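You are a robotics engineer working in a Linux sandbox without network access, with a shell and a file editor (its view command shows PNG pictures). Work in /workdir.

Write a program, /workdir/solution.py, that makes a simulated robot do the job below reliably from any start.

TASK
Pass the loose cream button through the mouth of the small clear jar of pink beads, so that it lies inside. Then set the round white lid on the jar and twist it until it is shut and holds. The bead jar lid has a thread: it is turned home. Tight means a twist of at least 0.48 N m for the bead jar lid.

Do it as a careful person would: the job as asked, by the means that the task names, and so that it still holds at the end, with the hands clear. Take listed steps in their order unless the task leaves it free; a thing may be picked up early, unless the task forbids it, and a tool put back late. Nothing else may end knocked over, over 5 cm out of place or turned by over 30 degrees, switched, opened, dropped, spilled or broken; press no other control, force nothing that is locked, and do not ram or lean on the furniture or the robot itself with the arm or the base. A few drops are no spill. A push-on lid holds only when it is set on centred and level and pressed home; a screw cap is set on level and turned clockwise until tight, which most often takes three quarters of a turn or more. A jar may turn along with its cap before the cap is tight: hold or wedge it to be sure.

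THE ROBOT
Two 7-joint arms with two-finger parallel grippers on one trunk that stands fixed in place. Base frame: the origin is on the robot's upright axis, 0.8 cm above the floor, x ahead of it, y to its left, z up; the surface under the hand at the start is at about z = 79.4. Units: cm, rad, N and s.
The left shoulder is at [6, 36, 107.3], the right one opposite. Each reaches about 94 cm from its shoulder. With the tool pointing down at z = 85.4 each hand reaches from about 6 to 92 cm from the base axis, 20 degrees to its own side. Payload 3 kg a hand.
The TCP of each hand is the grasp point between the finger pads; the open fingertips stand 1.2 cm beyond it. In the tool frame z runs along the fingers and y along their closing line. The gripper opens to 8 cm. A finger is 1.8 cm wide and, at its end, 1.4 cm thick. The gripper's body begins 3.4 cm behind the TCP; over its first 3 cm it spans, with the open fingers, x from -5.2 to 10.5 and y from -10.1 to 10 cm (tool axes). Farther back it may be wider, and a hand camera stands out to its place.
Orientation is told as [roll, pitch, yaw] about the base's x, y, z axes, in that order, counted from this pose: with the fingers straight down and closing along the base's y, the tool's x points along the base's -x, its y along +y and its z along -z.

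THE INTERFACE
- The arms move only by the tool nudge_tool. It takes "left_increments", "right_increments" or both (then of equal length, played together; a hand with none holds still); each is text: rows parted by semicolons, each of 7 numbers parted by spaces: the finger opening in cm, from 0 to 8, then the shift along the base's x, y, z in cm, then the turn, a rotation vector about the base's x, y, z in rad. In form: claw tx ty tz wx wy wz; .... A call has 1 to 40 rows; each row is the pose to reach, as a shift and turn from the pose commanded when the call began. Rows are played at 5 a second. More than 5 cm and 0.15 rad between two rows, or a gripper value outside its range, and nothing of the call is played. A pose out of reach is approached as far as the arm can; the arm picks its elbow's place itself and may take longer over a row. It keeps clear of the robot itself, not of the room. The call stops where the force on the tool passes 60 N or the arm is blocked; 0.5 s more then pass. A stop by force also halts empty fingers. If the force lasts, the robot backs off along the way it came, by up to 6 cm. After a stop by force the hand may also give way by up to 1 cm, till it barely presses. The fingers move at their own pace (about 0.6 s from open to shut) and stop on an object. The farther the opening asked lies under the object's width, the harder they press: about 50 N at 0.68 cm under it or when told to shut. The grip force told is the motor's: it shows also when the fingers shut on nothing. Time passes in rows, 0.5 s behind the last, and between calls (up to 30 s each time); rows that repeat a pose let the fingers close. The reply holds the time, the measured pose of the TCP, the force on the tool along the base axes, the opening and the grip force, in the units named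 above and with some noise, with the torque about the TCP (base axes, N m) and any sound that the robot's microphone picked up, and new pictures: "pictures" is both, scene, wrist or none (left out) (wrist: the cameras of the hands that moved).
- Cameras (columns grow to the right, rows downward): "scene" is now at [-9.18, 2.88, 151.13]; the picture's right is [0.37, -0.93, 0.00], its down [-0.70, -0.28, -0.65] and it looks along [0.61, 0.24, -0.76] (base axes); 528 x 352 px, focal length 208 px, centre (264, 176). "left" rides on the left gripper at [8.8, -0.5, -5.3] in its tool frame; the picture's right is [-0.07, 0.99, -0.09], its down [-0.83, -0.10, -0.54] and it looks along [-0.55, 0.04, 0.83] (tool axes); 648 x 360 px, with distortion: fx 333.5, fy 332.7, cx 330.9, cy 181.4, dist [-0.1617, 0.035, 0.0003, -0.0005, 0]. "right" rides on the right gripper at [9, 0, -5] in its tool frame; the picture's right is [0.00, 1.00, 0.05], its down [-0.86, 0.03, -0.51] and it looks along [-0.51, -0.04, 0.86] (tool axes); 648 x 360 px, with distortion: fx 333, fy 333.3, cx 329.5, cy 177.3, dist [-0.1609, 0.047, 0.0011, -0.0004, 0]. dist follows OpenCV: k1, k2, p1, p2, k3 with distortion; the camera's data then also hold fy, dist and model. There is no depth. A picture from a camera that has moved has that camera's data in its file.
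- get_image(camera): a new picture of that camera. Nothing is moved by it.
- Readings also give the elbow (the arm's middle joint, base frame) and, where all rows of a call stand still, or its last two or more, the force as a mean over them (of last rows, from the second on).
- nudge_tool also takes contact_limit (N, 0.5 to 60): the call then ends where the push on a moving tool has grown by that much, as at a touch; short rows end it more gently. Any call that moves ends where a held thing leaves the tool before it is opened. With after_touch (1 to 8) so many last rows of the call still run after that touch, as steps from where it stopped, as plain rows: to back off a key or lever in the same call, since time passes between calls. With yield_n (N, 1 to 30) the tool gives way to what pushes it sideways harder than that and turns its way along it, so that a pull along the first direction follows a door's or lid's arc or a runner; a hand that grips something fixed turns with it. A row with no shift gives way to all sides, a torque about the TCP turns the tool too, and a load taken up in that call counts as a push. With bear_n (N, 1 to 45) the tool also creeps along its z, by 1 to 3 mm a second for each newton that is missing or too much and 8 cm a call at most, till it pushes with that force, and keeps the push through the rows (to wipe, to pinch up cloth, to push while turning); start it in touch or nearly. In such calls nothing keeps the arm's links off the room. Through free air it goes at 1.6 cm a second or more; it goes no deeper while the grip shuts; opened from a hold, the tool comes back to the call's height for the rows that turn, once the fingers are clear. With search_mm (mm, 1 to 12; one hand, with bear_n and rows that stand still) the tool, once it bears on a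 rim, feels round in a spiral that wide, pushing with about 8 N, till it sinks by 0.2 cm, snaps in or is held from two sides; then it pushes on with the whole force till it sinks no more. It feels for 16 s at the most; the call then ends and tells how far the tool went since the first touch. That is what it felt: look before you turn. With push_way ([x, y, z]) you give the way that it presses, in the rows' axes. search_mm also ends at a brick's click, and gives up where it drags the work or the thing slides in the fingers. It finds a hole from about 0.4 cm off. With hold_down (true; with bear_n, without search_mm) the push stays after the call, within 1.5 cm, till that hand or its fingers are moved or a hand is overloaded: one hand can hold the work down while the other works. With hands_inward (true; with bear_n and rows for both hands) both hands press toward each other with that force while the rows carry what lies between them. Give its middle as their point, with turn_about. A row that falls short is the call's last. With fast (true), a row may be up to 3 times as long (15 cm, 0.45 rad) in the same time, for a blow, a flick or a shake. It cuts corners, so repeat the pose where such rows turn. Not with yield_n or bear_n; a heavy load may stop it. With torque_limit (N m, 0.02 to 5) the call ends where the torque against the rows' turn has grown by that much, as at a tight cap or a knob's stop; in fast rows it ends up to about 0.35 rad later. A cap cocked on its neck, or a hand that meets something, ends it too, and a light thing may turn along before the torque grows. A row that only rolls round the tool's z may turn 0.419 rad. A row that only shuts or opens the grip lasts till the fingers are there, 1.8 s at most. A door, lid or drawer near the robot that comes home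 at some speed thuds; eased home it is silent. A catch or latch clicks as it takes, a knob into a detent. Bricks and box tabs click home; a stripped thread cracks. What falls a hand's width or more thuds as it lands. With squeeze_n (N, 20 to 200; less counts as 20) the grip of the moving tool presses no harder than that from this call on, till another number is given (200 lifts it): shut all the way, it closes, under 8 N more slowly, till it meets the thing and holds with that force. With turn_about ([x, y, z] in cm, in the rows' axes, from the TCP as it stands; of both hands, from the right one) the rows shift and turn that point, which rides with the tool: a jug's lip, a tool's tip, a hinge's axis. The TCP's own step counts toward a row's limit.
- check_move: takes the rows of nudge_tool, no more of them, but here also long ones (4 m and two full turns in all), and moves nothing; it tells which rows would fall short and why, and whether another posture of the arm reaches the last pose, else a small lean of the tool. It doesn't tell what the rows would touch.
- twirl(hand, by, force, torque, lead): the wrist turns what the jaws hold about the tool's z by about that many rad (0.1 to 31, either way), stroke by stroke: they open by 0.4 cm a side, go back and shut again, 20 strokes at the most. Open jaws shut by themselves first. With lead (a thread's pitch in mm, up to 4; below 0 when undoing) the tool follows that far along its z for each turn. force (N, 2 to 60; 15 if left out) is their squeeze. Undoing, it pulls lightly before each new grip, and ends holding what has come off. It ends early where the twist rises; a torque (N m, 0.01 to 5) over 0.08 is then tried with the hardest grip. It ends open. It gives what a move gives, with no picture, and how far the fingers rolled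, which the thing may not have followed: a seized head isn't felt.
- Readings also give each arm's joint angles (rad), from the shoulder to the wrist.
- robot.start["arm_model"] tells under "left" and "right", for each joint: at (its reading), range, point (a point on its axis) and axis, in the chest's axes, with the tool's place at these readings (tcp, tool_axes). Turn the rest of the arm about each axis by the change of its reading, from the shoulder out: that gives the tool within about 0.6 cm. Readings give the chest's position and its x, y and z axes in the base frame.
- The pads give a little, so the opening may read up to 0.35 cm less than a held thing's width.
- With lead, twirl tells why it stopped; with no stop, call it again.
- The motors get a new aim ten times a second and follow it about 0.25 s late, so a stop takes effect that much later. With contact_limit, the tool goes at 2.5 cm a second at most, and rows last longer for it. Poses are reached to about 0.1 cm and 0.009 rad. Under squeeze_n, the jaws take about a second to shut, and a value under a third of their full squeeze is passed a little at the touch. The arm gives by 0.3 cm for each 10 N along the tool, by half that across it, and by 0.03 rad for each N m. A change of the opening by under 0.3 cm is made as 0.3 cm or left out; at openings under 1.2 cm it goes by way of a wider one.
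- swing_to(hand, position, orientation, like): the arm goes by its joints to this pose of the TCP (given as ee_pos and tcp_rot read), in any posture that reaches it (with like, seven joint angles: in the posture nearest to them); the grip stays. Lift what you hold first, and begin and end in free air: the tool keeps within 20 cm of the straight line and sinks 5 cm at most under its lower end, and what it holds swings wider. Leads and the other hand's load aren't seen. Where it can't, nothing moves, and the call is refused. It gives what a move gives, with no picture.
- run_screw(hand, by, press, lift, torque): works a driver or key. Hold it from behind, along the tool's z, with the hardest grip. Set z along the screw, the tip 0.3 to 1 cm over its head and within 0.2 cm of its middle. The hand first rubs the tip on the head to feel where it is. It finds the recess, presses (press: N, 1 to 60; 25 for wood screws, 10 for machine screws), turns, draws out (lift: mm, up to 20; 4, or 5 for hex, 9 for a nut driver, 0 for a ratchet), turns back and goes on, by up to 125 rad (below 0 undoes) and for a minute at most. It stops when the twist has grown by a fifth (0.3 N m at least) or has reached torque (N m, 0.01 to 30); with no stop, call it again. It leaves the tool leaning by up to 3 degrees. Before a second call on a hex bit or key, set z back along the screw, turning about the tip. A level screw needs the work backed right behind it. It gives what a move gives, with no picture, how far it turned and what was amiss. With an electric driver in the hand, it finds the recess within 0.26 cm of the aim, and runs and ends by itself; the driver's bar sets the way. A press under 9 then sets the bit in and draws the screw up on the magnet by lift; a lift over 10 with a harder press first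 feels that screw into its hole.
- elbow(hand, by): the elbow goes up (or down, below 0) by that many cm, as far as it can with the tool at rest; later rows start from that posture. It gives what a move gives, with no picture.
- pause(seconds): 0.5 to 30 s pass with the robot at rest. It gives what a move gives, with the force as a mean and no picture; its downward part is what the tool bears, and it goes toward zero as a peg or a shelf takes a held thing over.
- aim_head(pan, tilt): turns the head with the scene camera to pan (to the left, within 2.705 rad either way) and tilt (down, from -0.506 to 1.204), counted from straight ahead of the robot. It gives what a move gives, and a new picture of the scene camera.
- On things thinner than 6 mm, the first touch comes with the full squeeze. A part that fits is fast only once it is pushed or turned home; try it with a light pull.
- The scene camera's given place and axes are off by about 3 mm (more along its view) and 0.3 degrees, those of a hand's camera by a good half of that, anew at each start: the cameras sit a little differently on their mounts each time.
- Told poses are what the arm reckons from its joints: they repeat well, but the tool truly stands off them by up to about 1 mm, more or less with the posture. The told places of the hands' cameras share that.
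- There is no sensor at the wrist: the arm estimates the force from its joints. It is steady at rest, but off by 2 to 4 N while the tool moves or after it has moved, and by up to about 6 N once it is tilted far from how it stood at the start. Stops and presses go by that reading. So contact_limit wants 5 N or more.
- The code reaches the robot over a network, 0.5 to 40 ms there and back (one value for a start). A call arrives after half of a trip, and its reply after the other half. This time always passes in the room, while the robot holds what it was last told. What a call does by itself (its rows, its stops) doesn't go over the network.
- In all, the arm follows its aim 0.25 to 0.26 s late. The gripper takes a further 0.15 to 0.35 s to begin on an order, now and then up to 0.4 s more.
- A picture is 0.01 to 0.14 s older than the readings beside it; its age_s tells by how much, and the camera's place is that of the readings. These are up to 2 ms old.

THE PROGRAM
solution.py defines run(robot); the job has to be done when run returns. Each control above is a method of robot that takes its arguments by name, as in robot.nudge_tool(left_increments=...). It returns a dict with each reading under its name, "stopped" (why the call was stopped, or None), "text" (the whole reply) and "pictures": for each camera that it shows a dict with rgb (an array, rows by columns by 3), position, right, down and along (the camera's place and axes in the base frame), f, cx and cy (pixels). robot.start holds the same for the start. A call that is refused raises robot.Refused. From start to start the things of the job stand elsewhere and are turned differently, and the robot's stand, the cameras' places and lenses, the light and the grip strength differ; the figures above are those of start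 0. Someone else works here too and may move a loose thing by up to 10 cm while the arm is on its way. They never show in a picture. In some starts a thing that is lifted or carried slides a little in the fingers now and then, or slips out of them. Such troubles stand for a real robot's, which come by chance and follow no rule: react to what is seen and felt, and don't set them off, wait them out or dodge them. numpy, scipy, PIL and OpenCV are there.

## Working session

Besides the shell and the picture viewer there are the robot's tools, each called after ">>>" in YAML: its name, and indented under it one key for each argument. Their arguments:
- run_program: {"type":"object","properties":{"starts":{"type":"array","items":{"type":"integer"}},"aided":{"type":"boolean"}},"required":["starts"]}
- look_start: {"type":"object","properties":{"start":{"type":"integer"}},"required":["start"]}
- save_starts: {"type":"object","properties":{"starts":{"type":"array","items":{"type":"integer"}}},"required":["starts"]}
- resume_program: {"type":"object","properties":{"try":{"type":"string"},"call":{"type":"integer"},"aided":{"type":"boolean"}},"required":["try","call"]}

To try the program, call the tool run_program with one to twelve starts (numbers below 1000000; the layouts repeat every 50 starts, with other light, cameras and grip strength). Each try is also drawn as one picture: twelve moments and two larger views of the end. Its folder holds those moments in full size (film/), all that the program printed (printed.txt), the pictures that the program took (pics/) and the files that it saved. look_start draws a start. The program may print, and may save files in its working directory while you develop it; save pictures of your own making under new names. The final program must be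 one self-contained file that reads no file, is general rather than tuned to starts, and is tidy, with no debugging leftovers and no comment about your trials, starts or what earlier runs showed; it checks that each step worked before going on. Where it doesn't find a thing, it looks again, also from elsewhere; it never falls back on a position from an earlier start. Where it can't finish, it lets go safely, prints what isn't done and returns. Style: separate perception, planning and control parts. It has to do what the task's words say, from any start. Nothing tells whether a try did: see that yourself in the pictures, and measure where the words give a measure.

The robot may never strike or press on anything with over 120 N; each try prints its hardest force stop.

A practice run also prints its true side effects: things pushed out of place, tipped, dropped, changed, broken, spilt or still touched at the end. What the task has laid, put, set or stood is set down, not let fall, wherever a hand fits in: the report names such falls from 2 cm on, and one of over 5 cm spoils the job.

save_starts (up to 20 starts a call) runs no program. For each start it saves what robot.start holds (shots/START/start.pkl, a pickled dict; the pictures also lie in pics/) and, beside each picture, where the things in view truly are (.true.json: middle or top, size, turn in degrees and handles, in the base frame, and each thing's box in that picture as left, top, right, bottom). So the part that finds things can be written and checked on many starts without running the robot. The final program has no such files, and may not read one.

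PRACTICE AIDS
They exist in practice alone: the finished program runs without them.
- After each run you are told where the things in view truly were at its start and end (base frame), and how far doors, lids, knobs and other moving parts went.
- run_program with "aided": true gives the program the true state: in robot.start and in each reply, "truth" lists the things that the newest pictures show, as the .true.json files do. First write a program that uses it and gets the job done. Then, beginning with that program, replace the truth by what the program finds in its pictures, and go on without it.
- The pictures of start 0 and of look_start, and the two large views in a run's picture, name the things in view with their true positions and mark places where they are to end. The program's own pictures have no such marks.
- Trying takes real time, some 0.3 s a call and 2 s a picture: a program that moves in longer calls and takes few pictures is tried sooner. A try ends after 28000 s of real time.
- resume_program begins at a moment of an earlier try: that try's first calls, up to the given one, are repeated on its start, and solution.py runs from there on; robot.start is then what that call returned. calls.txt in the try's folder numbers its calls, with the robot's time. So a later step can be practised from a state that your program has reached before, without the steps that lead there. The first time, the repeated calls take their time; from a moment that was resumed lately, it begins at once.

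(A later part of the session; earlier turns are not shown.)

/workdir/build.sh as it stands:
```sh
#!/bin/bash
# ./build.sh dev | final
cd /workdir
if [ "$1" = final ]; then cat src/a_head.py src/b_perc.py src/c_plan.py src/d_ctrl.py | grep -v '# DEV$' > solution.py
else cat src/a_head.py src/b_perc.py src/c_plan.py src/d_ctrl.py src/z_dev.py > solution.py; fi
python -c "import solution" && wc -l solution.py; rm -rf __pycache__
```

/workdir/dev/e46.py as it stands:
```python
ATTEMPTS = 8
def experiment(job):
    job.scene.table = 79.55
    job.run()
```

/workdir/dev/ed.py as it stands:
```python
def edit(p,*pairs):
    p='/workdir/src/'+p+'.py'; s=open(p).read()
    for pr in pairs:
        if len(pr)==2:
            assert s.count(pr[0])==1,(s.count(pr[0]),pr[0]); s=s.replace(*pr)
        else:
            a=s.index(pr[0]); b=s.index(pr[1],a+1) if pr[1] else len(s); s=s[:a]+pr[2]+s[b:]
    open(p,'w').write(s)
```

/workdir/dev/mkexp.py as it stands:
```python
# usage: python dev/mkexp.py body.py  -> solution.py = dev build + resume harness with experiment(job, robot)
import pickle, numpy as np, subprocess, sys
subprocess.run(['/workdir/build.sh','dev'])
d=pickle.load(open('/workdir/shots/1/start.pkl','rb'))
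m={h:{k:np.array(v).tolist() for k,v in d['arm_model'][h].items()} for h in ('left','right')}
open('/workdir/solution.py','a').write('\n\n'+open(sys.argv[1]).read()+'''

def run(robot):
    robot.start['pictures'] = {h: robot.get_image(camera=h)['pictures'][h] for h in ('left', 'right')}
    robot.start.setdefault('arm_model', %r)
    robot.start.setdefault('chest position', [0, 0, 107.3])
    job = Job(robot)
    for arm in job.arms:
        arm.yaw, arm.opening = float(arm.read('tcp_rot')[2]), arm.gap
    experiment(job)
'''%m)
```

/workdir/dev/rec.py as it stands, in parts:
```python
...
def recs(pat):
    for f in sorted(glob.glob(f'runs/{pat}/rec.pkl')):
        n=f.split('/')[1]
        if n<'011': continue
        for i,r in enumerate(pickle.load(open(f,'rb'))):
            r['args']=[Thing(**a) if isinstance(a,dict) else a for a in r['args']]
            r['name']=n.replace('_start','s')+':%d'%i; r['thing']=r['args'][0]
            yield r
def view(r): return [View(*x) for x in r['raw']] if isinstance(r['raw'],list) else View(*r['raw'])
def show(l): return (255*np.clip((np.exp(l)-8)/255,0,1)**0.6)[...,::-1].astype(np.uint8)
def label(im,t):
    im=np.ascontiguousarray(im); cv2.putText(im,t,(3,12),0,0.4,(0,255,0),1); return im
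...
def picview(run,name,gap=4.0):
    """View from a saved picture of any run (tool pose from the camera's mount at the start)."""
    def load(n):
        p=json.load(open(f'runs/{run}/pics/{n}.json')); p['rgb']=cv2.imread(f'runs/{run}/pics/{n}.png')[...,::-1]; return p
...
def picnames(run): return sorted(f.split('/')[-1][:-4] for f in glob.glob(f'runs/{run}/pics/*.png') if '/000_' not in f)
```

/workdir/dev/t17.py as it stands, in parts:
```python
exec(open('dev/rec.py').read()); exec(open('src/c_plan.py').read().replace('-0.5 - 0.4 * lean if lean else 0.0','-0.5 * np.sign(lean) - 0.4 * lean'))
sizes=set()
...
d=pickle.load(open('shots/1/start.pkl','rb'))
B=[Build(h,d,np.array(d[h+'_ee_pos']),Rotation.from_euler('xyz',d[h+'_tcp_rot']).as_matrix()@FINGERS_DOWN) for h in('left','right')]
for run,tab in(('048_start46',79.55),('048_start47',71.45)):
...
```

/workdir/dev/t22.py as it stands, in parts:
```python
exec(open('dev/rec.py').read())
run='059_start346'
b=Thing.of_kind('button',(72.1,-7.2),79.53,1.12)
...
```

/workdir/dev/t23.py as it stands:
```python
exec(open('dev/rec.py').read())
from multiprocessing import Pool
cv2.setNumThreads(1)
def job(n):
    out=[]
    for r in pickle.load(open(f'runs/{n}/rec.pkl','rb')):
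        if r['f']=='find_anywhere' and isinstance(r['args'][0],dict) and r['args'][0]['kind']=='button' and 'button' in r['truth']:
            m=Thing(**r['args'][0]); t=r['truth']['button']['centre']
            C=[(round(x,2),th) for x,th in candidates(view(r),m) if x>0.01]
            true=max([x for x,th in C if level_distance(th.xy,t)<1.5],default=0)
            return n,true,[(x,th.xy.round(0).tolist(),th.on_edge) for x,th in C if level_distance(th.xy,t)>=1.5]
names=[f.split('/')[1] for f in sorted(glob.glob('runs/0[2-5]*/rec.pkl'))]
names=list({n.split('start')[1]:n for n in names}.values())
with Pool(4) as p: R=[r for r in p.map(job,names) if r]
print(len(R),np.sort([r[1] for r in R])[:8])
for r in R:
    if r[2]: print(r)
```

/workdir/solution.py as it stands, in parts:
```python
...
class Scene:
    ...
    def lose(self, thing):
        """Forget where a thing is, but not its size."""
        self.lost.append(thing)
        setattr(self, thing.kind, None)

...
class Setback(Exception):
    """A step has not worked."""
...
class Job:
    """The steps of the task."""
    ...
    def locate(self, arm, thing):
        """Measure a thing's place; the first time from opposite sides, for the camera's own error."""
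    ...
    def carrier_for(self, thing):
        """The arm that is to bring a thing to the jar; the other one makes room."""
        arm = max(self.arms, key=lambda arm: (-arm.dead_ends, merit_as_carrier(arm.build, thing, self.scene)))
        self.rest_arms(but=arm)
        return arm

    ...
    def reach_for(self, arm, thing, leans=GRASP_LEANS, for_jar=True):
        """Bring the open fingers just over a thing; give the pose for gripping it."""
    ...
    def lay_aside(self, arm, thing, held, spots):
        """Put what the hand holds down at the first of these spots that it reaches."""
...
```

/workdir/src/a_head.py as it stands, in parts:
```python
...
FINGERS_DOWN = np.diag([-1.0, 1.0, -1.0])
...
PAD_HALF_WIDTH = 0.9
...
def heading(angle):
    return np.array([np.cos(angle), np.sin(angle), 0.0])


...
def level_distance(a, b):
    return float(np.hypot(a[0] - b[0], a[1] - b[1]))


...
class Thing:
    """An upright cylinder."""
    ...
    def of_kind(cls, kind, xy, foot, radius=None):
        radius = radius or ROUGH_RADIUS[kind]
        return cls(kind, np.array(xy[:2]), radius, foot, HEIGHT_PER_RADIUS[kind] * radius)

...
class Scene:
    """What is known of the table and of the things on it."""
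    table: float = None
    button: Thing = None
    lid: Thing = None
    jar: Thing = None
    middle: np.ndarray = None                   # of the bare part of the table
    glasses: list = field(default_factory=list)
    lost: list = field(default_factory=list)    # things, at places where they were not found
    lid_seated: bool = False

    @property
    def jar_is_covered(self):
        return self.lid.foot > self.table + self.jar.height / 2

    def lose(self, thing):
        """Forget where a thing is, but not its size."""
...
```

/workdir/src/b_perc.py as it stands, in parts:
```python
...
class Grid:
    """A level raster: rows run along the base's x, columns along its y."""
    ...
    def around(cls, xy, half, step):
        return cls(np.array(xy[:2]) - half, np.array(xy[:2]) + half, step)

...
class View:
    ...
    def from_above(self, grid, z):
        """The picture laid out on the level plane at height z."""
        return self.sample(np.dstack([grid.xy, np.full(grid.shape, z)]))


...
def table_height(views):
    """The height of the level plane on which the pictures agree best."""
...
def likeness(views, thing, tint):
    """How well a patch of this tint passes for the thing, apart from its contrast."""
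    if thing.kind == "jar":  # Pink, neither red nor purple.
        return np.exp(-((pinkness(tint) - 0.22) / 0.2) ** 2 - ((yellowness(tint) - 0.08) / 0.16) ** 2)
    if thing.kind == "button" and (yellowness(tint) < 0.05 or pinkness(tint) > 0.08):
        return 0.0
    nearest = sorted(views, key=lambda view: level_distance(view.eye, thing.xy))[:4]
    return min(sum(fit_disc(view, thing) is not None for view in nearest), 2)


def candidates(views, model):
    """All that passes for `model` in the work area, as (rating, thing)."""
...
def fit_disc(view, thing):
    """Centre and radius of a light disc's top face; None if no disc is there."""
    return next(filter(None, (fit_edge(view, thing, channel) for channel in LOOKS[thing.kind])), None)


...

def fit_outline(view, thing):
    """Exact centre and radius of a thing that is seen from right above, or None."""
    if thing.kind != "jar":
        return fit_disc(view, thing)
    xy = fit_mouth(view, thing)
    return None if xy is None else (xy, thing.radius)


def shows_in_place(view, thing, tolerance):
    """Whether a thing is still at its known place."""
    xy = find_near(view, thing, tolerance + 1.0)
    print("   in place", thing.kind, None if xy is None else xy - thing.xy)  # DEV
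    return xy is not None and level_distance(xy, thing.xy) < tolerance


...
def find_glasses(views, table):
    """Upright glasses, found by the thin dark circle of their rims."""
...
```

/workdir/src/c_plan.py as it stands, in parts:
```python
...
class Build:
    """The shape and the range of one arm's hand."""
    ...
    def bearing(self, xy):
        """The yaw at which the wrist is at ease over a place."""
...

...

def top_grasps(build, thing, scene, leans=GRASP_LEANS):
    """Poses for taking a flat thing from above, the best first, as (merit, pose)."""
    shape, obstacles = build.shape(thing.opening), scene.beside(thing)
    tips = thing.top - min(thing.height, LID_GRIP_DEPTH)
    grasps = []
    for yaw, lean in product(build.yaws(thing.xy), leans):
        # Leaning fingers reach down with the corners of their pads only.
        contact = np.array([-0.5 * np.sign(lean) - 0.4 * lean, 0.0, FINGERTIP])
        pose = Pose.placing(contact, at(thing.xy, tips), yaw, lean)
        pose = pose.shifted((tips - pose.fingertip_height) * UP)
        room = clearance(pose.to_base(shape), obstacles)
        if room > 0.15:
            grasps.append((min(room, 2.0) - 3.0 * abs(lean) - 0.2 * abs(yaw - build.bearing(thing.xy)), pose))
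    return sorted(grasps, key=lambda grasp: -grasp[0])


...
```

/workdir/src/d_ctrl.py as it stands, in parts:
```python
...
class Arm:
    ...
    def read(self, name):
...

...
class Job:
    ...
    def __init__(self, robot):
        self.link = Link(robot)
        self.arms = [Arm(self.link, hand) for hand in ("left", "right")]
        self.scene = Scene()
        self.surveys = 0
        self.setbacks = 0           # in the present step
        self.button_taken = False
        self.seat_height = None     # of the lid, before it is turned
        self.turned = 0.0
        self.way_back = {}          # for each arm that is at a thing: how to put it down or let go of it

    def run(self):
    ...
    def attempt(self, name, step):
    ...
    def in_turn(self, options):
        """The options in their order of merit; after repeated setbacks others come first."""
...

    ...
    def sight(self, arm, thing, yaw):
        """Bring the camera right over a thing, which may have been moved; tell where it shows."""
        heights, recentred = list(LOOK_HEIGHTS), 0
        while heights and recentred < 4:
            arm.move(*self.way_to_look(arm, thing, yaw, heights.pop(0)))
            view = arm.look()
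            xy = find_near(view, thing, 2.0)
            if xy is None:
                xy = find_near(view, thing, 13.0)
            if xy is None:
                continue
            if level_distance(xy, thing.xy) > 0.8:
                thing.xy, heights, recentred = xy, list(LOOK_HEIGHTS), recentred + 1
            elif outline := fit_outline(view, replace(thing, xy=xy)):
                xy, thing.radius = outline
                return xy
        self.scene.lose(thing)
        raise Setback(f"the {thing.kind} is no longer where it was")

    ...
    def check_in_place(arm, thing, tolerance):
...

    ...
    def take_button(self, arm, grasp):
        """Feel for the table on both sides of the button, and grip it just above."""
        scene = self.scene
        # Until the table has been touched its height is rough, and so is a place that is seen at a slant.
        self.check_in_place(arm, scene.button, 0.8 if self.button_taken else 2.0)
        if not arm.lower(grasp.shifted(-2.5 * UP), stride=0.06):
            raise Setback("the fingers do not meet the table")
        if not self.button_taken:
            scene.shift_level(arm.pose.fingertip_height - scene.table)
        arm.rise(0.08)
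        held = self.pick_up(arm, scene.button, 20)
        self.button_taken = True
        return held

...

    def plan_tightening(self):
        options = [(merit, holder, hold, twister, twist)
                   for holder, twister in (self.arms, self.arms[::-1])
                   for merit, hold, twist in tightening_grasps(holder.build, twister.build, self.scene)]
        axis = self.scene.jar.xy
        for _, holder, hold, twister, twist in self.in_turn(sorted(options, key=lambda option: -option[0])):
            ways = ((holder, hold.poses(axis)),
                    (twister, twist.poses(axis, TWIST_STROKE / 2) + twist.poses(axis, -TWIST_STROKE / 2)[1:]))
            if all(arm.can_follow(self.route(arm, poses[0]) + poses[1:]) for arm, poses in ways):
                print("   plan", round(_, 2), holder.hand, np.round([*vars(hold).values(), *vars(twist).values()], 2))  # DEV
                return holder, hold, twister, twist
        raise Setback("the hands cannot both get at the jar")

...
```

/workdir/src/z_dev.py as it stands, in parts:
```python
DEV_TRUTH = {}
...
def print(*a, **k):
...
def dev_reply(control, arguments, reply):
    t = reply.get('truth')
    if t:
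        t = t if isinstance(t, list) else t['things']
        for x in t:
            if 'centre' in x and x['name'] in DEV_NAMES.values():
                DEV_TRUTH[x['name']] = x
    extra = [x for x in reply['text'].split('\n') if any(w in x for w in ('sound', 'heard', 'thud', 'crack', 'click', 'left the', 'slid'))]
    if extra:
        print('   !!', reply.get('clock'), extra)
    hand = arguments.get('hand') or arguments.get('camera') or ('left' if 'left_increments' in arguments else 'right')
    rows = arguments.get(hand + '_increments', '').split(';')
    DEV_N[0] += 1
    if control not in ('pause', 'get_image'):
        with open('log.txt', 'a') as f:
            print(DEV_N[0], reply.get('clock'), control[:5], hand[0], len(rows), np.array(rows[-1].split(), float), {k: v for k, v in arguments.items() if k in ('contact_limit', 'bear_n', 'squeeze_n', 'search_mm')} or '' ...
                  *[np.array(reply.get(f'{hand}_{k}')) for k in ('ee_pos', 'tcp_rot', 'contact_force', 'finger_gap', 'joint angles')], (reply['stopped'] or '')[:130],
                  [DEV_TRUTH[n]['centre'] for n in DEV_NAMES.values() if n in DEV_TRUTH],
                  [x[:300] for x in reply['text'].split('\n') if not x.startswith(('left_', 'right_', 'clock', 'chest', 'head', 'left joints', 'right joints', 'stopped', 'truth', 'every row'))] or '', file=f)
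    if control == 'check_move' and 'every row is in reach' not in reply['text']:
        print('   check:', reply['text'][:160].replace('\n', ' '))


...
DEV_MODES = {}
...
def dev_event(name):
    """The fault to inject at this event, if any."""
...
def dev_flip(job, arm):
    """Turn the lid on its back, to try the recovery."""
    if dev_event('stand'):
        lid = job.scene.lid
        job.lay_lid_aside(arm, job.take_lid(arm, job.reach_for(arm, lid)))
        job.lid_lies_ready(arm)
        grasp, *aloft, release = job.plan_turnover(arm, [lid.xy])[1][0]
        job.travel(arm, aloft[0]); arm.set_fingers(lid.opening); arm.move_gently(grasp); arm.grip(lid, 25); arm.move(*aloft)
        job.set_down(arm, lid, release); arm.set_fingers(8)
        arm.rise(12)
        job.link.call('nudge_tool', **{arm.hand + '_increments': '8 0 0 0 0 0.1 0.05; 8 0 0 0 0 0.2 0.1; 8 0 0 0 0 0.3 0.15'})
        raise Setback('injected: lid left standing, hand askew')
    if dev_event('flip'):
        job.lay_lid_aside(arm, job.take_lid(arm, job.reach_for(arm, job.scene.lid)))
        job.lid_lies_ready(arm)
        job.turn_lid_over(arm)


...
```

```bash
cd /workdir; cat > dev/t24.py <<'E'
exec(open('dev/rec.py').read())
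F={'022_start13':0,'035_start128':0,'037_start169':0,'039_start209':0,'039_start222':0,'039_start227':0,'039_start233':0,'045_start273':0,'057_start97':0}
T=[];Fa=[]
for n in F:
    for r in pickle.load(open(f'runs/{n}/rec.pkl','rb')):
        if r['f']=='find_anywhere' and isinstance(r['args'][0],dict) and r['args'][0]['kind']=='button' and 'button' in r['truth']:
            m=Thing(**r['args'][0]); t=r['truth']['button']['centre']; vs=view(r)
            for x,th in candidates(vs,m):
                if x>0.01:
                    v=[v for v in sorted(vs,key=lambda v:level_distance(v.eye,th.xy)) if fit_disc(v,th)][0]
                    c,_=v.from_above(Grid.around(th.xy,3,0.05),th.top)
                    (T if level_distance(th.xy,t)<1.5 else Fa).append(label(show(c),'%s %.2f'%(n[9:],x)))
            break
T.append(T[0]*0)
cv2.imwrite('view/m.png',np.vstack([np.hstack(T),np.hstack(Fa)]))
E
python dev/t24.py
```

```text
(no output)
```

View /workdir/view/m.png

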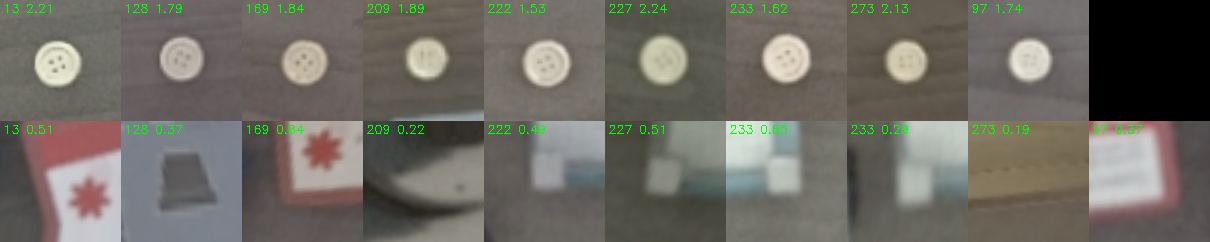

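```bash
cd /workdir && python - <<'E'
exec(open('/workdir/dev/ed.py').read())
edit('b_perc',("    return min(sum(fit_disc(view, thing) is not None for view in nearest), 2)\n",
"    return min(sum(fit_disc(view, thing) is not None for view in nearest), 2) ** 2 / 2\n"),
("def shows_in_place(",'''def find_ledges(view, disc):
    """Places round a disc that look unlike the ground under it; a mat's edge may stand up there."""
    grid = Grid.around(disc.xy, disc.radius + 3.0, 0.1)
    colours, seen = view.from_above(grid, disc.foot)
    aside = np.linalg.norm(grid.xy - disc.xy, axis=2) - disc.radius
    ground = np.median(colours[(aside > 0.3) & (aside < 0.8)], 0)
    unlike = seen & (aside > 0.15) & (np.abs(colours - ground).max(-1) > 0.35)
    return grid.xy[ndimage.binary_opening(unlike)]


def shows_in_place('''))
edit('a_head',("""    lost: list = field""","""    ledges: np.ndarray = ()                     # places near the button where a finger may not get down
    lost: list = field"""))
edit('c_plan',("def top_grasps(",'''def ledge_trouble(thing, yaw, scene):
    """How much the open fingers round a thing come over ledges, from 0 to 1."""
    frame = np.array([heading(yaw)[:2], heading(yaw + np.pi / 2)[:2]])
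    offsets = np.abs((np.reshape(scene.ledges, (-1, 2)) - thing.xy) @ frame.T)
    count = np.all(offsets < (PAD_HALF_WIDTH + 0.1, thing.opening / 2 + 1.5), axis=1).sum()
    return count / (count + 15)


def top_grasps('''),
("""            grasps.append((min(room, 2.0) - 3.0 * abs(lean) - 0.2 * abs(yaw - build.bearing(thing.xy)), pose))
""","""            effort = 3.0 * abs(lean) + 0.2 * abs(yaw - build.bearing(thing.xy))
            grasps.append((min(room, 2.0) - effort - 4.0 * ledge_trouble(thing, yaw, scene), pose))
"""))
edit('d_ctrl',("""        # Until the table has been touched its height is rough, and so is a place that is seen at a slant.
        self.check_in_place(arm, scene.button, 0.8 if self.button_taken else 2.0)
""","""        # The button's height is rough until the touch, and so is its place when it is seen at a slant.
        self.check_in_place(arm, scene.button, 2.0)
"""),("""                xy, thing.radius = outline
""","""                xy, thing.radius = outline
                if thing.kind == "button":
                    self.scene.ledges = find_ledges(view, replace(thing, xy=xy))
"""))
E
cat > dev/t25.py <<'E'
exec(open('dev/rec.py').read()); exec(open('src/c_plan.py').read())
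st=pickle.load(open('shots/1/start.pkl','rb'))
B=[Build(h,st,np.array(st[h+'_ee_pos']),Rotation.from_euler('xyz',st[h+'_tcp_rot']).as_matrix()@FINGERS_DOWN) for h in('left','right')]
v=picview('059_start346','106_right',8); b=Thing.of_kind('button',(67.6,.8),79.53,1.12); b.xy=fit_disc(v,b)[0]
sc=Scene(79.53,b,Thing.of_kind('lid',(58.4,-24),79.53),Thing.of_kind('jar',(64.3,-5.7),79.53)); sc.ledges=find_ledges(v,b)
print([(round(y,2),round(ledge_trouble(b,y,sc),2)) for y in np.arange(-.6,.6,.1)])
for bu in B: print([(round(m,2),round(p.yaw,2),p.lean) for m,p in top_grasps(bu,b,sc)[:6]])
N=[]
for r in recs('0[45]*'):
    if r['f']=='fit_outline' and r['thing'].kind=='button' and r['result']:
        N.append(len(find_ledges(view(r),replace(r['thing'],xy=r['result'][0],radius=r['result'][1]))))
print(len(N),sorted(N)[-25:])
E
python dev/t25.py; python dev/mkexp.py dev/e46.py; awk '$1>195 && $1<275' runs/059_start329/calls.txt | sed 's/ s / /;s/nudge_tool/n/;s/check_move/c/;s/get_image/i/;s/pause/p/' | tr '\n' ';'
```

```text
[(-0.6, 0.92), (-0.5, 0.89), (-0.4, 0.83), (-0.3, 0.63), (-0.2, 0.06), (-0.1, 0.21), (-0.0, 0.35), (0.1, 0.62), (0.2, 0.82), (0.3, 0.89), (0.4, 0.92), (0.5, 0.94)]
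[(-2.11, -0.06, 0.65), (-2.27, -0.06, 0.8), (-2.64, -0.21, 0.8), (-2.89, 0.09, 0.5), (-3.01, 0.39, 0.0), (-3.03, 0.54, 0.35)]
[(-1.98, -0.14, 0.8), (-2.29, -0.14, 0.65), (-2.39, 0.01, 0.65), (-2.44, 0.01, 0.5), (-2.69, 0.46, 0.0), (-2.77, 0.46, 0.18)]
67 [145, 165, 243, 251, 343, 357, 359, 367, 370, 379, 407, 415, 452, 476, 520, 573, 659, 714, 766, 960, 1254, 1297, 1337, 1419, 2101]
1740 solution.py
196 261.1 i;197 262.7 n;198 265.5 swing_to;199 265.6 c;200 265.6 c;201 267.6 n;202 272.5 n;203 276.5 n;204 277.5 p;205 277.5 i;206 280.0 n;207 281.5 n;208 283.2 n;209 286.6 n;210 287.6 n;211 289.3 n;212 290.4 n;213 291.7 n;214 292.7 p;215 292.7 i;216 294.2 n;217 295.2 p;218 295.2 i;219 296.8 n;220 297.8 n;221 299.1 n;222 302.1 swing_to;223 302.1 c;224 302.1 c;225 304.6 n;226 305.6 p;227 305.6 i;228 307.2 n;229 310.0 swing_to;230 310.1 c;231 310.1 c;232 311.2 n;233 315.4 n;234 318.6 n;235 319.6 p;236 319.6 i;237 322.2 n;238 323.7 n;239 324.8 n;240 328.3 n;241 329.3 n;242 330.9 n;243 332.0 n;244 333.1 n;245 334.1 p;246 334.1 i;247 335.5 n;248 336.5 p;249 336.5 i;250 337.8 n;251 338.7 n;252 340.0 n;253 343.0 swing_to;254 343.0 c;255 343.0 c;256 345.5 n;257 346.5 p;258 346.5 i;259 348.1 n;260 350.9 swing_to;261 351.0 c;262 351.0 c;263 352.1 n;264 356.3 n;265 359.6 n;266 360.6 p;267 360.6 i;268 363.1 n;269 363.8 n;270 364.5 n;271 365.2 n;272 366.9 n;273 368.1 n;274 371.7 n;
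```

>>> resume_program:
  try: "059_start346"
  call: 106
  aided: true

```text
start 346: the program ran to its end; ended at 605 s after 355 calls; force stops 0; side effects: none; picture: runs/060_start346/film.png
truly, at the start (base frame, cm): button middle [64.4, 15.6, 79.7], turned -126.0 degrees; bead jar top [64.3, -5.7, 79.9], turned -113.0 degrees; bead jar middle [64.3, -5.7, 82.9], turned -113.0 degrees; tumbler middle [58.9, 30.2, 84.7], turned -63.0 degrees; bead jar lid middle [58.4, -24.1, 80.1], turned -84.0 degrees; stamp positioner lid middle [74.0, -49.2, 80.7], turned to -0.0 degrees (shut 0.0, open 174.0); round greeting stamp middle [74.6, -47.6, 80.3], turned 85.0 degrees; stamp positioner middle [74.9, -49.2, 80.1], turned -95.0 degrees
truly, at the end (base frame, cm): button middle [64.9, -6.0, 82.9], turned 164.0 degrees; bead jar top [64.5, -5.5, 79.9], turned -113.0 degrees; bead jar middle [64.5, -5.5, 82.9], turned -113.0 degrees
truly, parts that move: stamp positioner lid turns from 0 (shut) to 174 (open) degrees: -0 at the start, -0 to -0 on the way, -0 at the end; red ink pad lid turns from 0 (shut) to 118 (open) degrees: -0 at the start, -0 to -0 on the way, -0 at the end; month stamp case spine turns from 0 (shut) to 90 (open) degrees: -0 at the start, -0 to -0 on the way, -0 at the end; tea stamp case lid turns from 0 (shut) to 90 (open) degrees: -0 at the start, -0 to -0 on the way, -0 at the end; tea stamp case sleeve turns from 0 (shut) to 5 (open) degrees: -0 at the start, -0 to -0 on the way, -0 at the end; month stamp case lid turns from 0 (shut) to 90 (open) degrees: -0 at the start, -0 to -0 on the way, -0 at the end; tea stamp case spine turns from 0 (shut) to 90 (open) degrees: -0 at the start, -0 to -0 on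 the way, -0 at the end; garden stamp case spine turns from 0 (shut) to 90 (open) degrees: 90 at the start, 90 to 90 on the way, 90 at the end
   !! 237.4 ['stopped in row 16 (right hand): the held thing left the tool; the commanded pose is now the measured one']
Setback in putting the button into the jar: stopped in row 16 (right hand): the held thing left the tool; the commanded pose is now the measured one
   !! 276.5 ['stopped in row 8 (right hand): the held thing left the tool; the commanded pose is now the measured one']
Setback in putting the button into the jar: stopped in row 8 (right hand): the held thing left the tool; the commanded pose is now the measured one
   !! 381.1 ['stopped in row 7 (right hand): the held thing left the tool; the commanded pose is now the measured one']
Setback in setting the lid on the jar: stopped in row 7 (right hand): the held thing left the tool; the commanded pose is now the measured one
   !! clings
   !! clings
The lid is tightened with 0.84 N m.
The job is done.
```

```bash
cd /workdir; grep "grasp \|in place but" runs/060_start346/dev.txt; cat > dev/t26.py <<'E'
exec(open('dev/rec.py').read())
N=[]
for r in recs('0[45]*'):
    if r['f']=='fit_outline' and r['thing'].kind=='button' and r['result']:
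        b=replace(r['thing'],xy=r['result'][0],radius=r['result'][1]); v=view(r); L=find_ledges(v,b)
        g=Grid.around(b.xy,4.2,0.1); im=show(v.from_above(g,b.foot)[0])[:84,:84].copy(); m=im.copy()
        for p in L: m[tuple(np.clip(np.round((p-g.low)/.1).astype(int),0,83))]=(0,0,255)
        N.append((len(L),np.vstack([im,m])))
N.sort(key=lambda x:-x[0]); print([n for n,_ in N])
cv2.imwrite('view/m.png',np.hstack([x[1] for x in N[:28:2]]))
E
python dev/t26.py
```

```text
   grasp right -2.79 0.46 0.35
   in place button [-0.13 -0.16]
   grasp right 1.8 -0.55 0.0
   in place button [ 0.22 -0.17]
   grasp right 1.59 0.65 0.0
   in place button [0.2 0.1]
   grasp right 1.99 0.3 0.0
   grasp right 1.99 0.3 0.0
[2101, 1419, 1337, 1297, 1254, 960, 766, 714, 659, 573, 520, 476, 452, 415, 407, 379, 370, 367, 359, 357, 343, 251, 243, 165, 145, 119, 111, 109, 102, 75, 64, 26, 24, 15, 13, 10, 5, 0, 0, 0, 0, 0, 0, 0, 0, 0, 0, 0, 0, 0, 0, 0, 0, 0, 0, 0, 0, 0, 0, 0, 0, 0, 0, 0, 0, 0, 0]
```

View /workdir/view/m.png

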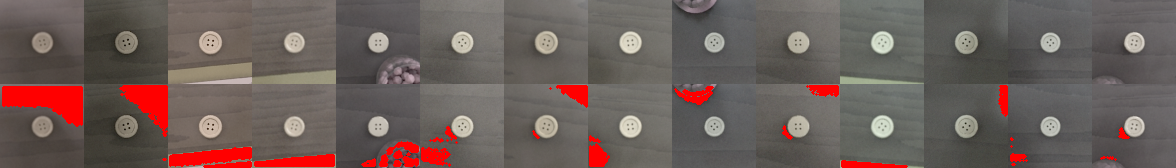

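```bash
cd /workdir && python - <<'E'
exec(open('/workdir/dev/ed.py').read())
edit('b_perc',("that look unlike the ground under it;","that are lighter than the ground under it;"),
("""    unlike = seen & (aside > 0.15) & (np.abs(colours - ground).max(-1) > 0.35)
    return grid.xy[ndimage.binary_opening(unlike)]""","""    lighter = seen & (aside > 0.15) & ((colours - ground).max(-1) > 0.35)
    return grid.xy[ndimage.binary_opening(lighter)]"""))
E
python dev/t26.py; python dev/mkexp.py dev/e46.py
```

```text
[2101, 1419, 1337, 1297, 1252, 853, 766, 554, 516, 425, 379, 359, 343, 296, 284, 243, 197, 176, 151, 126, 109, 0, 0, 0, 0, 0, 0, 0, 0, 0, 0, 0, 0, 0, 0, 0, 0, 0, 0, 0, 0, 0, 0, 0, 0, 0, 0, 0, 0, 0, 0, 0, 0, 0, 0, 0, 0, 0, 0, 0, 0, 0, 0, 0, 0, 0, 0]
1740 solution.py
```

>>> resume_program:
  try: "059_start346"
  call: 313
  aided: true

```text
start 346: the program ran to its end; ended at 710 s after 233 calls; force stops 0; side effects: none; picture: runs/061_start346/film.png
truly, at the start (base frame, cm): button middle [64.4, 15.6, 79.7], turned -126.0 degrees; bead jar top [64.3, -5.7, 79.9], turned -113.0 degrees; bead jar middle [64.3, -5.7, 82.9], turned -113.0 degrees; tumbler middle [58.9, 30.2, 84.7], turned -63.0 degrees; bead jar lid middle [58.4, -24.1, 80.1], turned -84.0 degrees; stamp positioner lid middle [74.0, -49.2, 80.7], turned to -0.0 degrees (shut 0.0, open 174.0); round greeting stamp middle [74.6, -47.6, 80.3], turned 85.0 degrees; stamp positioner middle [74.9, -49.2, 80.1], turned -95.0 degrees
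truly, at the end (base frame, cm): button middle [64.6, -6.1, 82.9], turned 175.0 degrees; bead jar top [64.4, -5.5, 79.9], turned -113.0 degrees; bead jar middle [64.4, -5.5, 82.9], turned -113.0 degrees
truly, parts that move: stamp positioner lid turns from 0 (shut) to 174 (open) degrees: -0 at the start, -0 to -0 on the way, -0 at the end; tea stamp case lid turns from 0 (shut) to 90 (open) degrees: -0 at the start, -0 to -0 on the way, -0 at the end; tea stamp case sleeve turns from 0 (shut) to 5 (open) degrees: -0 at the start, -0 to -0 on the way, -0 at the end; month stamp case lid turns from 0 (shut) to 90 (open) degrees: -0 at the start, -0 to -0 on the way, -0 at the end; tea stamp case spine turns from 0 (shut) to 90 (open) degrees: -0 at the start, -0 to -0 on the way, -0 at the end; garden stamp case spine turns from 0 (shut) to 90 (open) degrees: 90 at the start, 90 to 90 on the way, 90 at the end; garden stamp case sleeve turns from 0 (shut) to 5 (open) degrees: -0 at the start, -0 to -0 on the way, -0 at the end; garden stamp case lid turns from 0 (shut) to 90 (open) degrees: 90 at the start, 90 to 90 on the way, 90 at the end
   !! clings
The lid is tightened with 0.76 N m.
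The job is done.
```

```bash
cd /workdir; grep "candidate b\|touch\|below rim\|rim jar" runs/061_start346/dev.txt; cat > dev/e29.py <<'E'
ATTEMPTS = 4
def experiment(job):
    s = job.scene
    s.table = 80.33
    s.jar = Thing.of_kind('jar', (52.7, 11.9), s.table, 2.72)
    s.lid = Thing.of_kind('lid', (52.7, 11.9), s.jar.top - 0.9, 2.72)
    s.glasses = [Thing('glass', np.array([58.5, 28.0]), 4.3, s.table, 10.2)]
    s.middle, s.lid_seated = np.array([59.6, -1.6]), True
    job.attempt('tightening', job.tighten_lid)
E
python dev/mkexp.py dev/e29.py
```

```text
   candidate button [ 65.87 -13.16] 1.42 False
   rim jar err [0.08 0.03] dia 5.3 [5.4, 5.4, 6.9] z 79.53 86.21 [79.5, 86.4] 79.52766229254716
   touch [0. 0.] [-0.02  0.   -0.56] [ 0.5  0.2 -0.5]
   lid below rim 0.55 0.202
   lid below rim 0.87 0.329
1740 solution.py
```

>>> resume_program:
  try: "059_start329"
  call: 198
  aided: true

```text
start 329: the program ran to its end; ended at 367 s after 76 calls; force stops 0; side effects: none; picture: runs/062_start329/film.png
truly, at the start (base frame, cm): button middle [63.9, 13.1, 80.5], turned -103.0 degrees; bead jar top [52.6, 11.8, 80.7], turned 96.0 degrees; bead jar middle [52.6, 11.8, 83.8], turned 96.0 degrees; tumbler middle [58.5, 28.0, 85.1], turned -31.0 degrees; bead jar lid middle [62.3, -29.6, 80.9], turned -43.0 degrees
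truly, at the end (base frame, cm): button middle [53.8, 12.3, 83.7], turned 47.0 degrees; bead jar top [53.0, 12.1, 80.7], turned 79.0 degrees; bead jar middle [53.0, 12.1, 83.8], turned 79.0 degrees; bead jar lid middle [53.0, 12.1, 87.1], turned 27.0 degrees; tumbler middle [58.5, 28.0, 85.1], turned -31.0 degrees; grid paper pad middle [88.0, -8.5, 80.7], turned -95.0 degrees; garden stamp case middle [86.7, 33.9, 80.9], turned -93.0 degrees; tea stamp case sleeve middle [97.6, 6.1, 82.5], turned to -0.0 degrees (shut 0.0, open 5.0); tea stamp case lid middle [97.5, 5.6, 82.3], turned to -0.0 degrees (shut 0.0, open 90.0); tea stamp case middle [97.6, 6.0, 81.3], turned -95.0 degrees; tea stamp case spine middle [98.2, 13.2, 81.7], turned to -0.0 degrees (shut 0.0, open 90.0); garden stamp case spine middle [87.2, 42.0, 80.6], turned to 90.0 degrees (shut 0.0, open 90.0)
truly, parts that move: stamp positioner lid turns from 0 (shut) to 174 (open) degrees: -0 at the start, -0 to -0 on the way, -0 at the end; red ink pad lid turns from 0 (shut) to 118 (open) degrees: -0 at the start, -0 to -0 on the way, -0 at the end; garden stamp case spine turns from 0 (shut) to 90 (open) degrees: 90 at the start, 90 to 90 on the way, 90 at the end; tea stamp case spine turns from 0 (shut) to 90 (open) degrees: -0 at the start, -0 to -0 on the way, -0 at the end; tea stamp case sleeve turns from 0 (shut) to 5 (open) degrees: -0 at the start, -0 to -0 on the way, -0 at the end; tea stamp case lid turns from 0 (shut) to 90 (open) degrees: -0 at the start, -0 to -0 on the way, -0 at the end; garden stamp case sleeve turns from 0 (shut) to 5 (open) degrees: -0 at the start, -0 to -0 on the way, -0 at the end; garden stamp case lid turns from 0 (shut) to 90 (open) degrees: 90 at the start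, 90 to 90 on the way, 90 at the end
The lid is tightened with 0.90 N m.
```

```bash
cd /workdir; grep "plan\|check" runs/062_start329/dev.txt | cut -c1-200; grep " l " runs/062_start329/log.txt | cut -c1-230 | sed -n 6,16p; cat > dev/e29b.py <<'E'
def experiment(job):
    r = job.link.readings
    print('state', [x[:300] for x in r['text'].split('\n') if 'reach' in x], *[(a.pose, a.read('joint angles')) for a in job.arms])
E
python dev/mkexp.py dev/e29b.py
```

```text
   check: left hand would fall short: row 7, 8 (row 7: joint 7 at its end (1 is at the shoulder); short by 0.6 cm and 1.728 rad; another posture of the arm reaches the la
   plan -0.03 left [ 2.47  1.22  0.45 84.32  2.47 -0.87  0.33 87.76]
8 274.2 swing l 1 []  -> [ 35.95  48.02 118.02] [-0.  0.  0.] [ 2.4  0.9 -1.4] 2.81 [-0.31 -0.76 -0.06  2.47 -0.04  1.43 -0.34]  [[53.1, 12.2, 87.1], [54.0, 12.7, 83.7], [53.1, 12.2, 83.8]] 
9 None check l 8 [  2.81  16.69 -35.64 -33.7   -1.46   0.51   2.08]  -> None None None None None  [[53.1, 12.2, 87.1], [54.0, 12.7, 83.7], [53.1, 12.2, 83.8]] 
11 276.1 nudge l 3 [8. 0. 0. 0. 0. 0. 0.]  -> [ 35.97  48.03 118.01] [-0.  0.  0.] [ 1.8  1.6 -0.5] 8.0 [-0.3  -0.76 -0.06  2.47 -0.04  1.43 -0.34]  [[53.1, 12.2, 87.1], [54.0, 12.7, 83.7], [53.1, 12.2, 83.8]] 
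12 280.7 nudge l 20 [  8.    11.35 -28.37 -21.31  -1.1    0.61   1.9 ]  -> [47.33 19.64 96.65] [-0.01  1.05  2.12] [4.6 2.9 2.2] 8.0 [-0.14 -0.24  0.38  2.76  1.95  0.78  0.68]  [[53.1, 12.2, 87.1], [54.0, 12.7, 83.7], [53.1, 12.2
13 281.8 nudge l 3 [ 8.    1.79 -4.46 -3.32 -0.13 -0.11  0.34]  -> [49.15 15.14 93.37] [0.   1.22 2.48] [2.3 2.7 2. ] 8.0 [-0.09 -0.04  0.48  2.72  2.76  0.79  0.2 ]  [[53.1, 12.2, 87.1], [54.0, 12.7, 83.7], [53.1, 12.2, 83.8]] 
14 285.1 nudge l 2 [ 8.   -0.03  0.04 -7.05  0.    0.   -0.  ] {'contact_limit': 10} -> [49.15 15.26 86.3 ] [0.01 1.22 2.47] [2.8 2.9 2.6] 8.0 [-0.17  0.22  0.49  2.69  2.76  0.94  0.  ]  [[53.1, 12.2, 87.1], [54.0, 12.7, 83.7], [
17 288.7 nudge l 2 [ 8.    3.51 -2.85 -1.98  0.    0.    0.01] {'contact_limit': 10} -> [52.63 12.39 84.32] [0.01 1.22 2.48] [1.  2.5 3.2] 8.0 [-0.12  0.38  0.47  2.53  2.81  0.91 -0.07]  [[53.1, 12.2, 87.1], [54.0, 12.7, 83.7], [
18 290.2 nudge l 3 [0. 0. 0. 0. 0. 0. 0.] {'squeeze_n': 200} -> [52.6  12.37 84.31] [0.01 1.22 2.48] [1.3 2.4 2.9] 5.47 [-0.12  0.38  0.47  2.53  2.81  0.91 -0.08]  [[53.0, 12.1, 87.1], [53.9, 12.4, 83.7], [53.0, 12.1, 83.8]] 
63 356.7 nudge l 3 [5.51 0.   0.   0.   0.   0.   0.  ]  -> [52.6  12.35 84.32] [-0.01  1.22  2.47] [2.3 1.3 1.2] 5.54 [-0.12  0.38  0.47  2.53  2.82  0.91 -0.08]  [[53.0, 12.1, 87.1], [53.8, 12.3, 83.7], [53.0, 12.1, 83.8]] 
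64 357.8 nudge l 3 [5.86 0.   0.   0.   0.   0.   0.  ]  -> [52.6  12.35 84.32] [-0.01  1.22  2.47] [2.3 1.2 1.2] 5.83 [-0.12  0.38  0.47  2.53  2.82  0.91 -0.09]  [[53.0, 12.1, 87.1], [53.8, 12.3, 83.7], [53.0, 12.1, 83.8]] 
65 359.4 nudge l 3 [6.26 0.   0.   0.   0.   0.   0.  ]  -> [52.6  12.35 84.32] [-0.01  1.22  2.47] [2.3 1.1 1.1] 6.24 [-0.12  0.38  0.47  2.53  2.82  0.91 -0.09]  [[53.0, 12.1, 87.1], [53.8, 12.3, 83.7], [53.0, 12.1, 83.8]] 
1740 solution.py
```

>>> resume_program:
  try: "059_start329"
  call: 209

```text
start 329: the program ran to its end; ended at 287 s after 2 calls; force stops 0; side effects: bead jar is still touched; picture: runs/063_start329/film.png
truly, at the start (base frame, cm): button middle [63.9, 13.1, 80.5], turned -103.0 degrees; bead jar top [52.6, 11.8, 80.7], turned 96.0 degrees; bead jar middle [52.6, 11.8, 83.8], turned 96.0 degrees; tumbler middle [58.5, 28.0, 85.1], turned -31.0 degrees; bead jar lid middle [62.3, -29.6, 80.9], turned -43.0 degrees
truly, at the end (base frame, cm): button middle [54.0, 12.7, 83.7], turned 50.0 degrees; bead jar top [53.1, 12.2, 80.7], turned 80.0 degrees; bead jar middle [53.1, 12.2, 83.8], turned 80.0 degrees; bead jar lid middle [53.1, 12.2, 87.1], turned 59.0 degrees; tumbler middle [58.5, 28.0, 85.1], turned -31.0 degrees; garden stamp case middle [86.7, 33.9, 80.9], turned -93.0 degrees; grid paper pad middle [88.0, -8.5, 80.7], turned -95.0 degrees; tea stamp case sleeve middle [97.6, 6.1, 82.5], turned to -0.0 degrees (shut 0.0, open 5.0)
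truly, parts that move: tea stamp case sleeve turns from 0 (shut) to 5 (open) degrees: -0 at the start, -0 to -0 on the way, -0 at the end; tea stamp case lid turns from 0 (shut) to 90 (open) degrees: -0 at the start, -0 to -0 on the way, -0 at the end; tea stamp case spine turns from 0 (shut) to 90 (open) degrees: -0 at the start, -0 to -0 on the way, -0 at the end
state [] (Pose(position=array([48.37, 13.07, 94.88]), yaw=-0.168, lean=-0.869), array([-1.18, -0.38,  1.87,  2.83,  0.28, -0.54,  0.39])) (Pose(position=array([53.47, 11.95, 84.4 ]), yaw=-0.668, lean=1.213), array([0.19, 1.09, 0.49, 1.29, 0.67, 1.42, 0.91]))
```

```bash
cd /workdir && python - <<'E'
exec(open('/workdir/dev/ed.py').read())
edit('d_ctrl',("""        self.turned = 0.0
        self.way_back""","""        self.turned = 0.0
        self.holds_tried = []       # yaws from which the jar has been held
        self.way_back"""),
("""    def plan_tightening(self):
""","""    def plan_tightening(self):
        \"\"\"The best grasps on the jar and the lid that the arms reach, from a side not tried yet.\"\"\"
"""),
("""        axis = self.scene.jar.xy
        for _, holder, hold, twister, twist in self.in_turn(sorted(options, key=lambda option: -option[0])):
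""","""        options.sort(key=lambda option: (self.holds_tried.count(option[2].yaw), -option[0]))
        axis = self.scene.jar.xy
        for _, holder, hold, twister, twist in options:
"""),
("""                return holder, hold, twister, twist
""","""                self.holds_tried.append(hold.yaw)
                return holder, hold, twister, twist
"""))
exec(open('dev/rec.py').read())
run='059_start329'; vs=[picview(run,k,8) for k in picnames(run)[:8]]; t=table_height(vs); g=find_glasses(vs,t)[0]; print(t,g)
s=open('dev/e29.py').read().replace("np.array([58.5, 28.0]), 4.3, s.table, 10.2","np.array(%s), %.2f, %.2f, %.2f"%(g.xy.round(2).tolist(),g.radius,g.foot,g.height)).replace('ATTEMPTS = 4','ATTEMPTS = 8')
open('dev/e29.py','w').write(s)
E
python dev/mkexp.py dev/e29.py
```

```text
80.53784926570178 Thing(kind='glass', xy=array([58.4, 28. ]), radius=4.75, foot=80.53784926570178, height=10.200000000000001, on_edge=False)
1744 solution.py
```

>>> resume_program:
  try: "059_start329"
  call: 198
  aided: true

```text
start 329: the program ran to its end; ended at 364 s after 77 calls; force stops 0; side effects: none; picture: runs/064_start329/film.png
truly, at the start (base frame, cm): button middle [63.9, 13.1, 80.5], turned -103.0 degrees; bead jar top [52.6, 11.8, 80.7], turned 96.0 degrees; bead jar middle [52.6, 11.8, 83.8], turned 96.0 degrees; tumbler middle [58.5, 28.0, 85.1], turned -31.0 degrees; bead jar lid middle [62.3, -29.6, 80.9], turned -43.0 degrees
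truly, at the end (base frame, cm): button middle [53.9, 12.4, 83.7], turned 41.0 degrees; bead jar top [53.1, 12.1, 80.7], turned 80.0 degrees; bead jar middle [53.1, 12.1, 83.8], turned 80.0 degrees; bead jar lid middle [53.1, 12.1, 87.1], turned 27.0 degrees; tumbler middle [58.5, 28.0, 85.1], turned -31.0 degrees; grid paper pad middle [88.0, -8.5, 80.7], turned -95.0 degrees; garden stamp case middle [86.7, 33.9, 80.9], turned -93.0 degrees; tea stamp case sleeve middle [97.6, 6.1, 82.5], turned to -0.0 degrees (shut 0.0, open 5.0); tea stamp case lid middle [97.5, 5.6, 82.3], turned to -0.0 degrees (shut 0.0, open 90.0); tea stamp case middle [97.6, 6.0, 81.3], turned -95.0 degrees; tea stamp case spine middle [98.2, 13.2, 81.7], turned to -0.0 degrees (shut 0.0, open 90.0); garden stamp case spine middle [87.2, 42.0, 80.6], turned to 90.0 degrees (shut 0.0, open 90.0)
truly, parts that move: garden stamp case spine turns from 0 (shut) to 90 (open) degrees: 90 at the start, 90 to 90 on the way, 90 at the end; tea stamp case spine turns from 0 (shut) to 90 (open) degrees: -0 at the start, -0 to -0 on the way, -0 at the end; tea stamp case sleeve turns from 0 (shut) to 5 (open) degrees: -0 at the start, -0 to -0 on the way, -0 at the end; tea stamp case lid turns from 0 (shut) to 90 (open) degrees: -0 at the start, -0 to -0 on the way, -0 at the end
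The lid is tightened with 0.85 N m.
```

```bash
cd /workdir && grep "plan\|check" runs/064_start329/dev.txt | cut -c1-150; sed -i "s/    job.attempt('tightening'/    job.holds_tried = [np.pi \/ 2 + s for s in np.arange(-0.9, 0.91, 0.15)]\n    job.attempt('tightening'/" dev/e29.py; python dev/mkexp.py dev/e29.py
```

```text
   check: left hand would fall short: row 7, 8 (row 7: joint 7 at its end (1 is at the shoulder); short by 0.6 cm and 1.728 rad; another posture of th
   plan -0.28 left [ 2.47  1.22  0.45 84.32  2.47 -0.87  0.33 87.76]
1744 solution.py
```

>>> resume_program:
  try: "059_start329"
  call: 198
  aided: true

```text
start 329: the program ran to its end; ended at 357 s after 72 calls; force stops 0; side effects: none; picture: runs/065_start329/film.png
truly, at the start (base frame, cm): button middle [63.9, 13.1, 80.5], turned -103.0 degrees; bead jar top [52.6, 11.8, 80.7], turned 96.0 degrees; bead jar middle [52.6, 11.8, 83.8], turned 96.0 degrees; tumbler middle [58.5, 28.0, 85.1], turned -31.0 degrees; bead jar lid middle [62.3, -29.6, 80.9], turned -43.0 degrees
truly, at the end (base frame, cm): bead jar middle [53.0, 12.1, 83.8], turned 80.0 degrees; bead jar lid middle [53.0, 12.1, 87.1], turned 27.0 degrees; tumbler middle [58.5, 28.0, 85.1], turned -31.0 degrees; grid paper pad middle [88.0, -8.5, 80.7], turned -95.0 degrees; garden stamp case middle [86.7, 33.9, 80.9], turned -93.0 degrees; tea stamp case sleeve middle [97.6, 6.1, 82.5], turned to -0.0 degrees (shut 0.0, open 5.0); tea stamp case lid middle [97.5, 5.6, 82.3], turned to -0.0 degrees (shut 0.0, open 90.0)
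truly, parts that move: garden stamp case spine turns from 0 (shut) to 90 (open) degrees: 90 at the start, 90 to 90 on the way, 90 at the end; tea stamp case spine turns from 0 (shut) to 90 (open) degrees: -0 at the start, -0 to -0 on the way, -0 at the end; tea stamp case sleeve turns from 0 (shut) to 5 (open) degrees: -0 at the start, -0 to -0 on the way, -0 at the end; tea stamp case lid turns from 0 (shut) to 90 (open) degrees: -0 at the start, -0 to -0 on the way, -0 at the end
The lid is tightened with 0.80 N m.
```

```bash
cd /workdir; grep "plan\|check" runs/065_start329/dev.txt | cut -c1-170; cat > dev/paper.py <<'E'


def dev_paper():
    hand_over = Job.hand_over
    def new_hand_over(self, thing, take):
        if thing.kind == 'button' and dev_event('paper'):
            spot = np.array((73.5, 3.0) if DEV_TRUTH['bead jar']['centre'][1] < 0 else (67.5, 2.0))
            giver = self.carrier_for(thing)
            self.locate(giver, thing)
            held = take(giver, self.reach_for(giver, thing, for_jar=False))
            self.lay_aside(giver, thing, held, [spot])
            self.scene.lose(thing)
            thing.xy = thing.xy - (6, 0)
            raise Setback('injected: button left on the paper')
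        hand_over(self, thing, take)
    Job.hand_over = new_hand_over


dev_paper()
DEV_MODES.update({None: {('paper', 1): 1, ('paper', 2): 1}})
ATTEMPTS = 10
E
./build.sh dev; cat dev/paper.py >> solution.py
```

```text
   check: left hand would fall short: row 7, 8 (row 7: joint 7 at its end (1 is at the shoulder); short by 0.6 cm and 1.728 rad; another posture of the arm reaches the la
   plan -2.95 right [-0.82  1.22  0.45 84.32 -0.5  -0.87  0.33 87.76]
1744 solution.py
```

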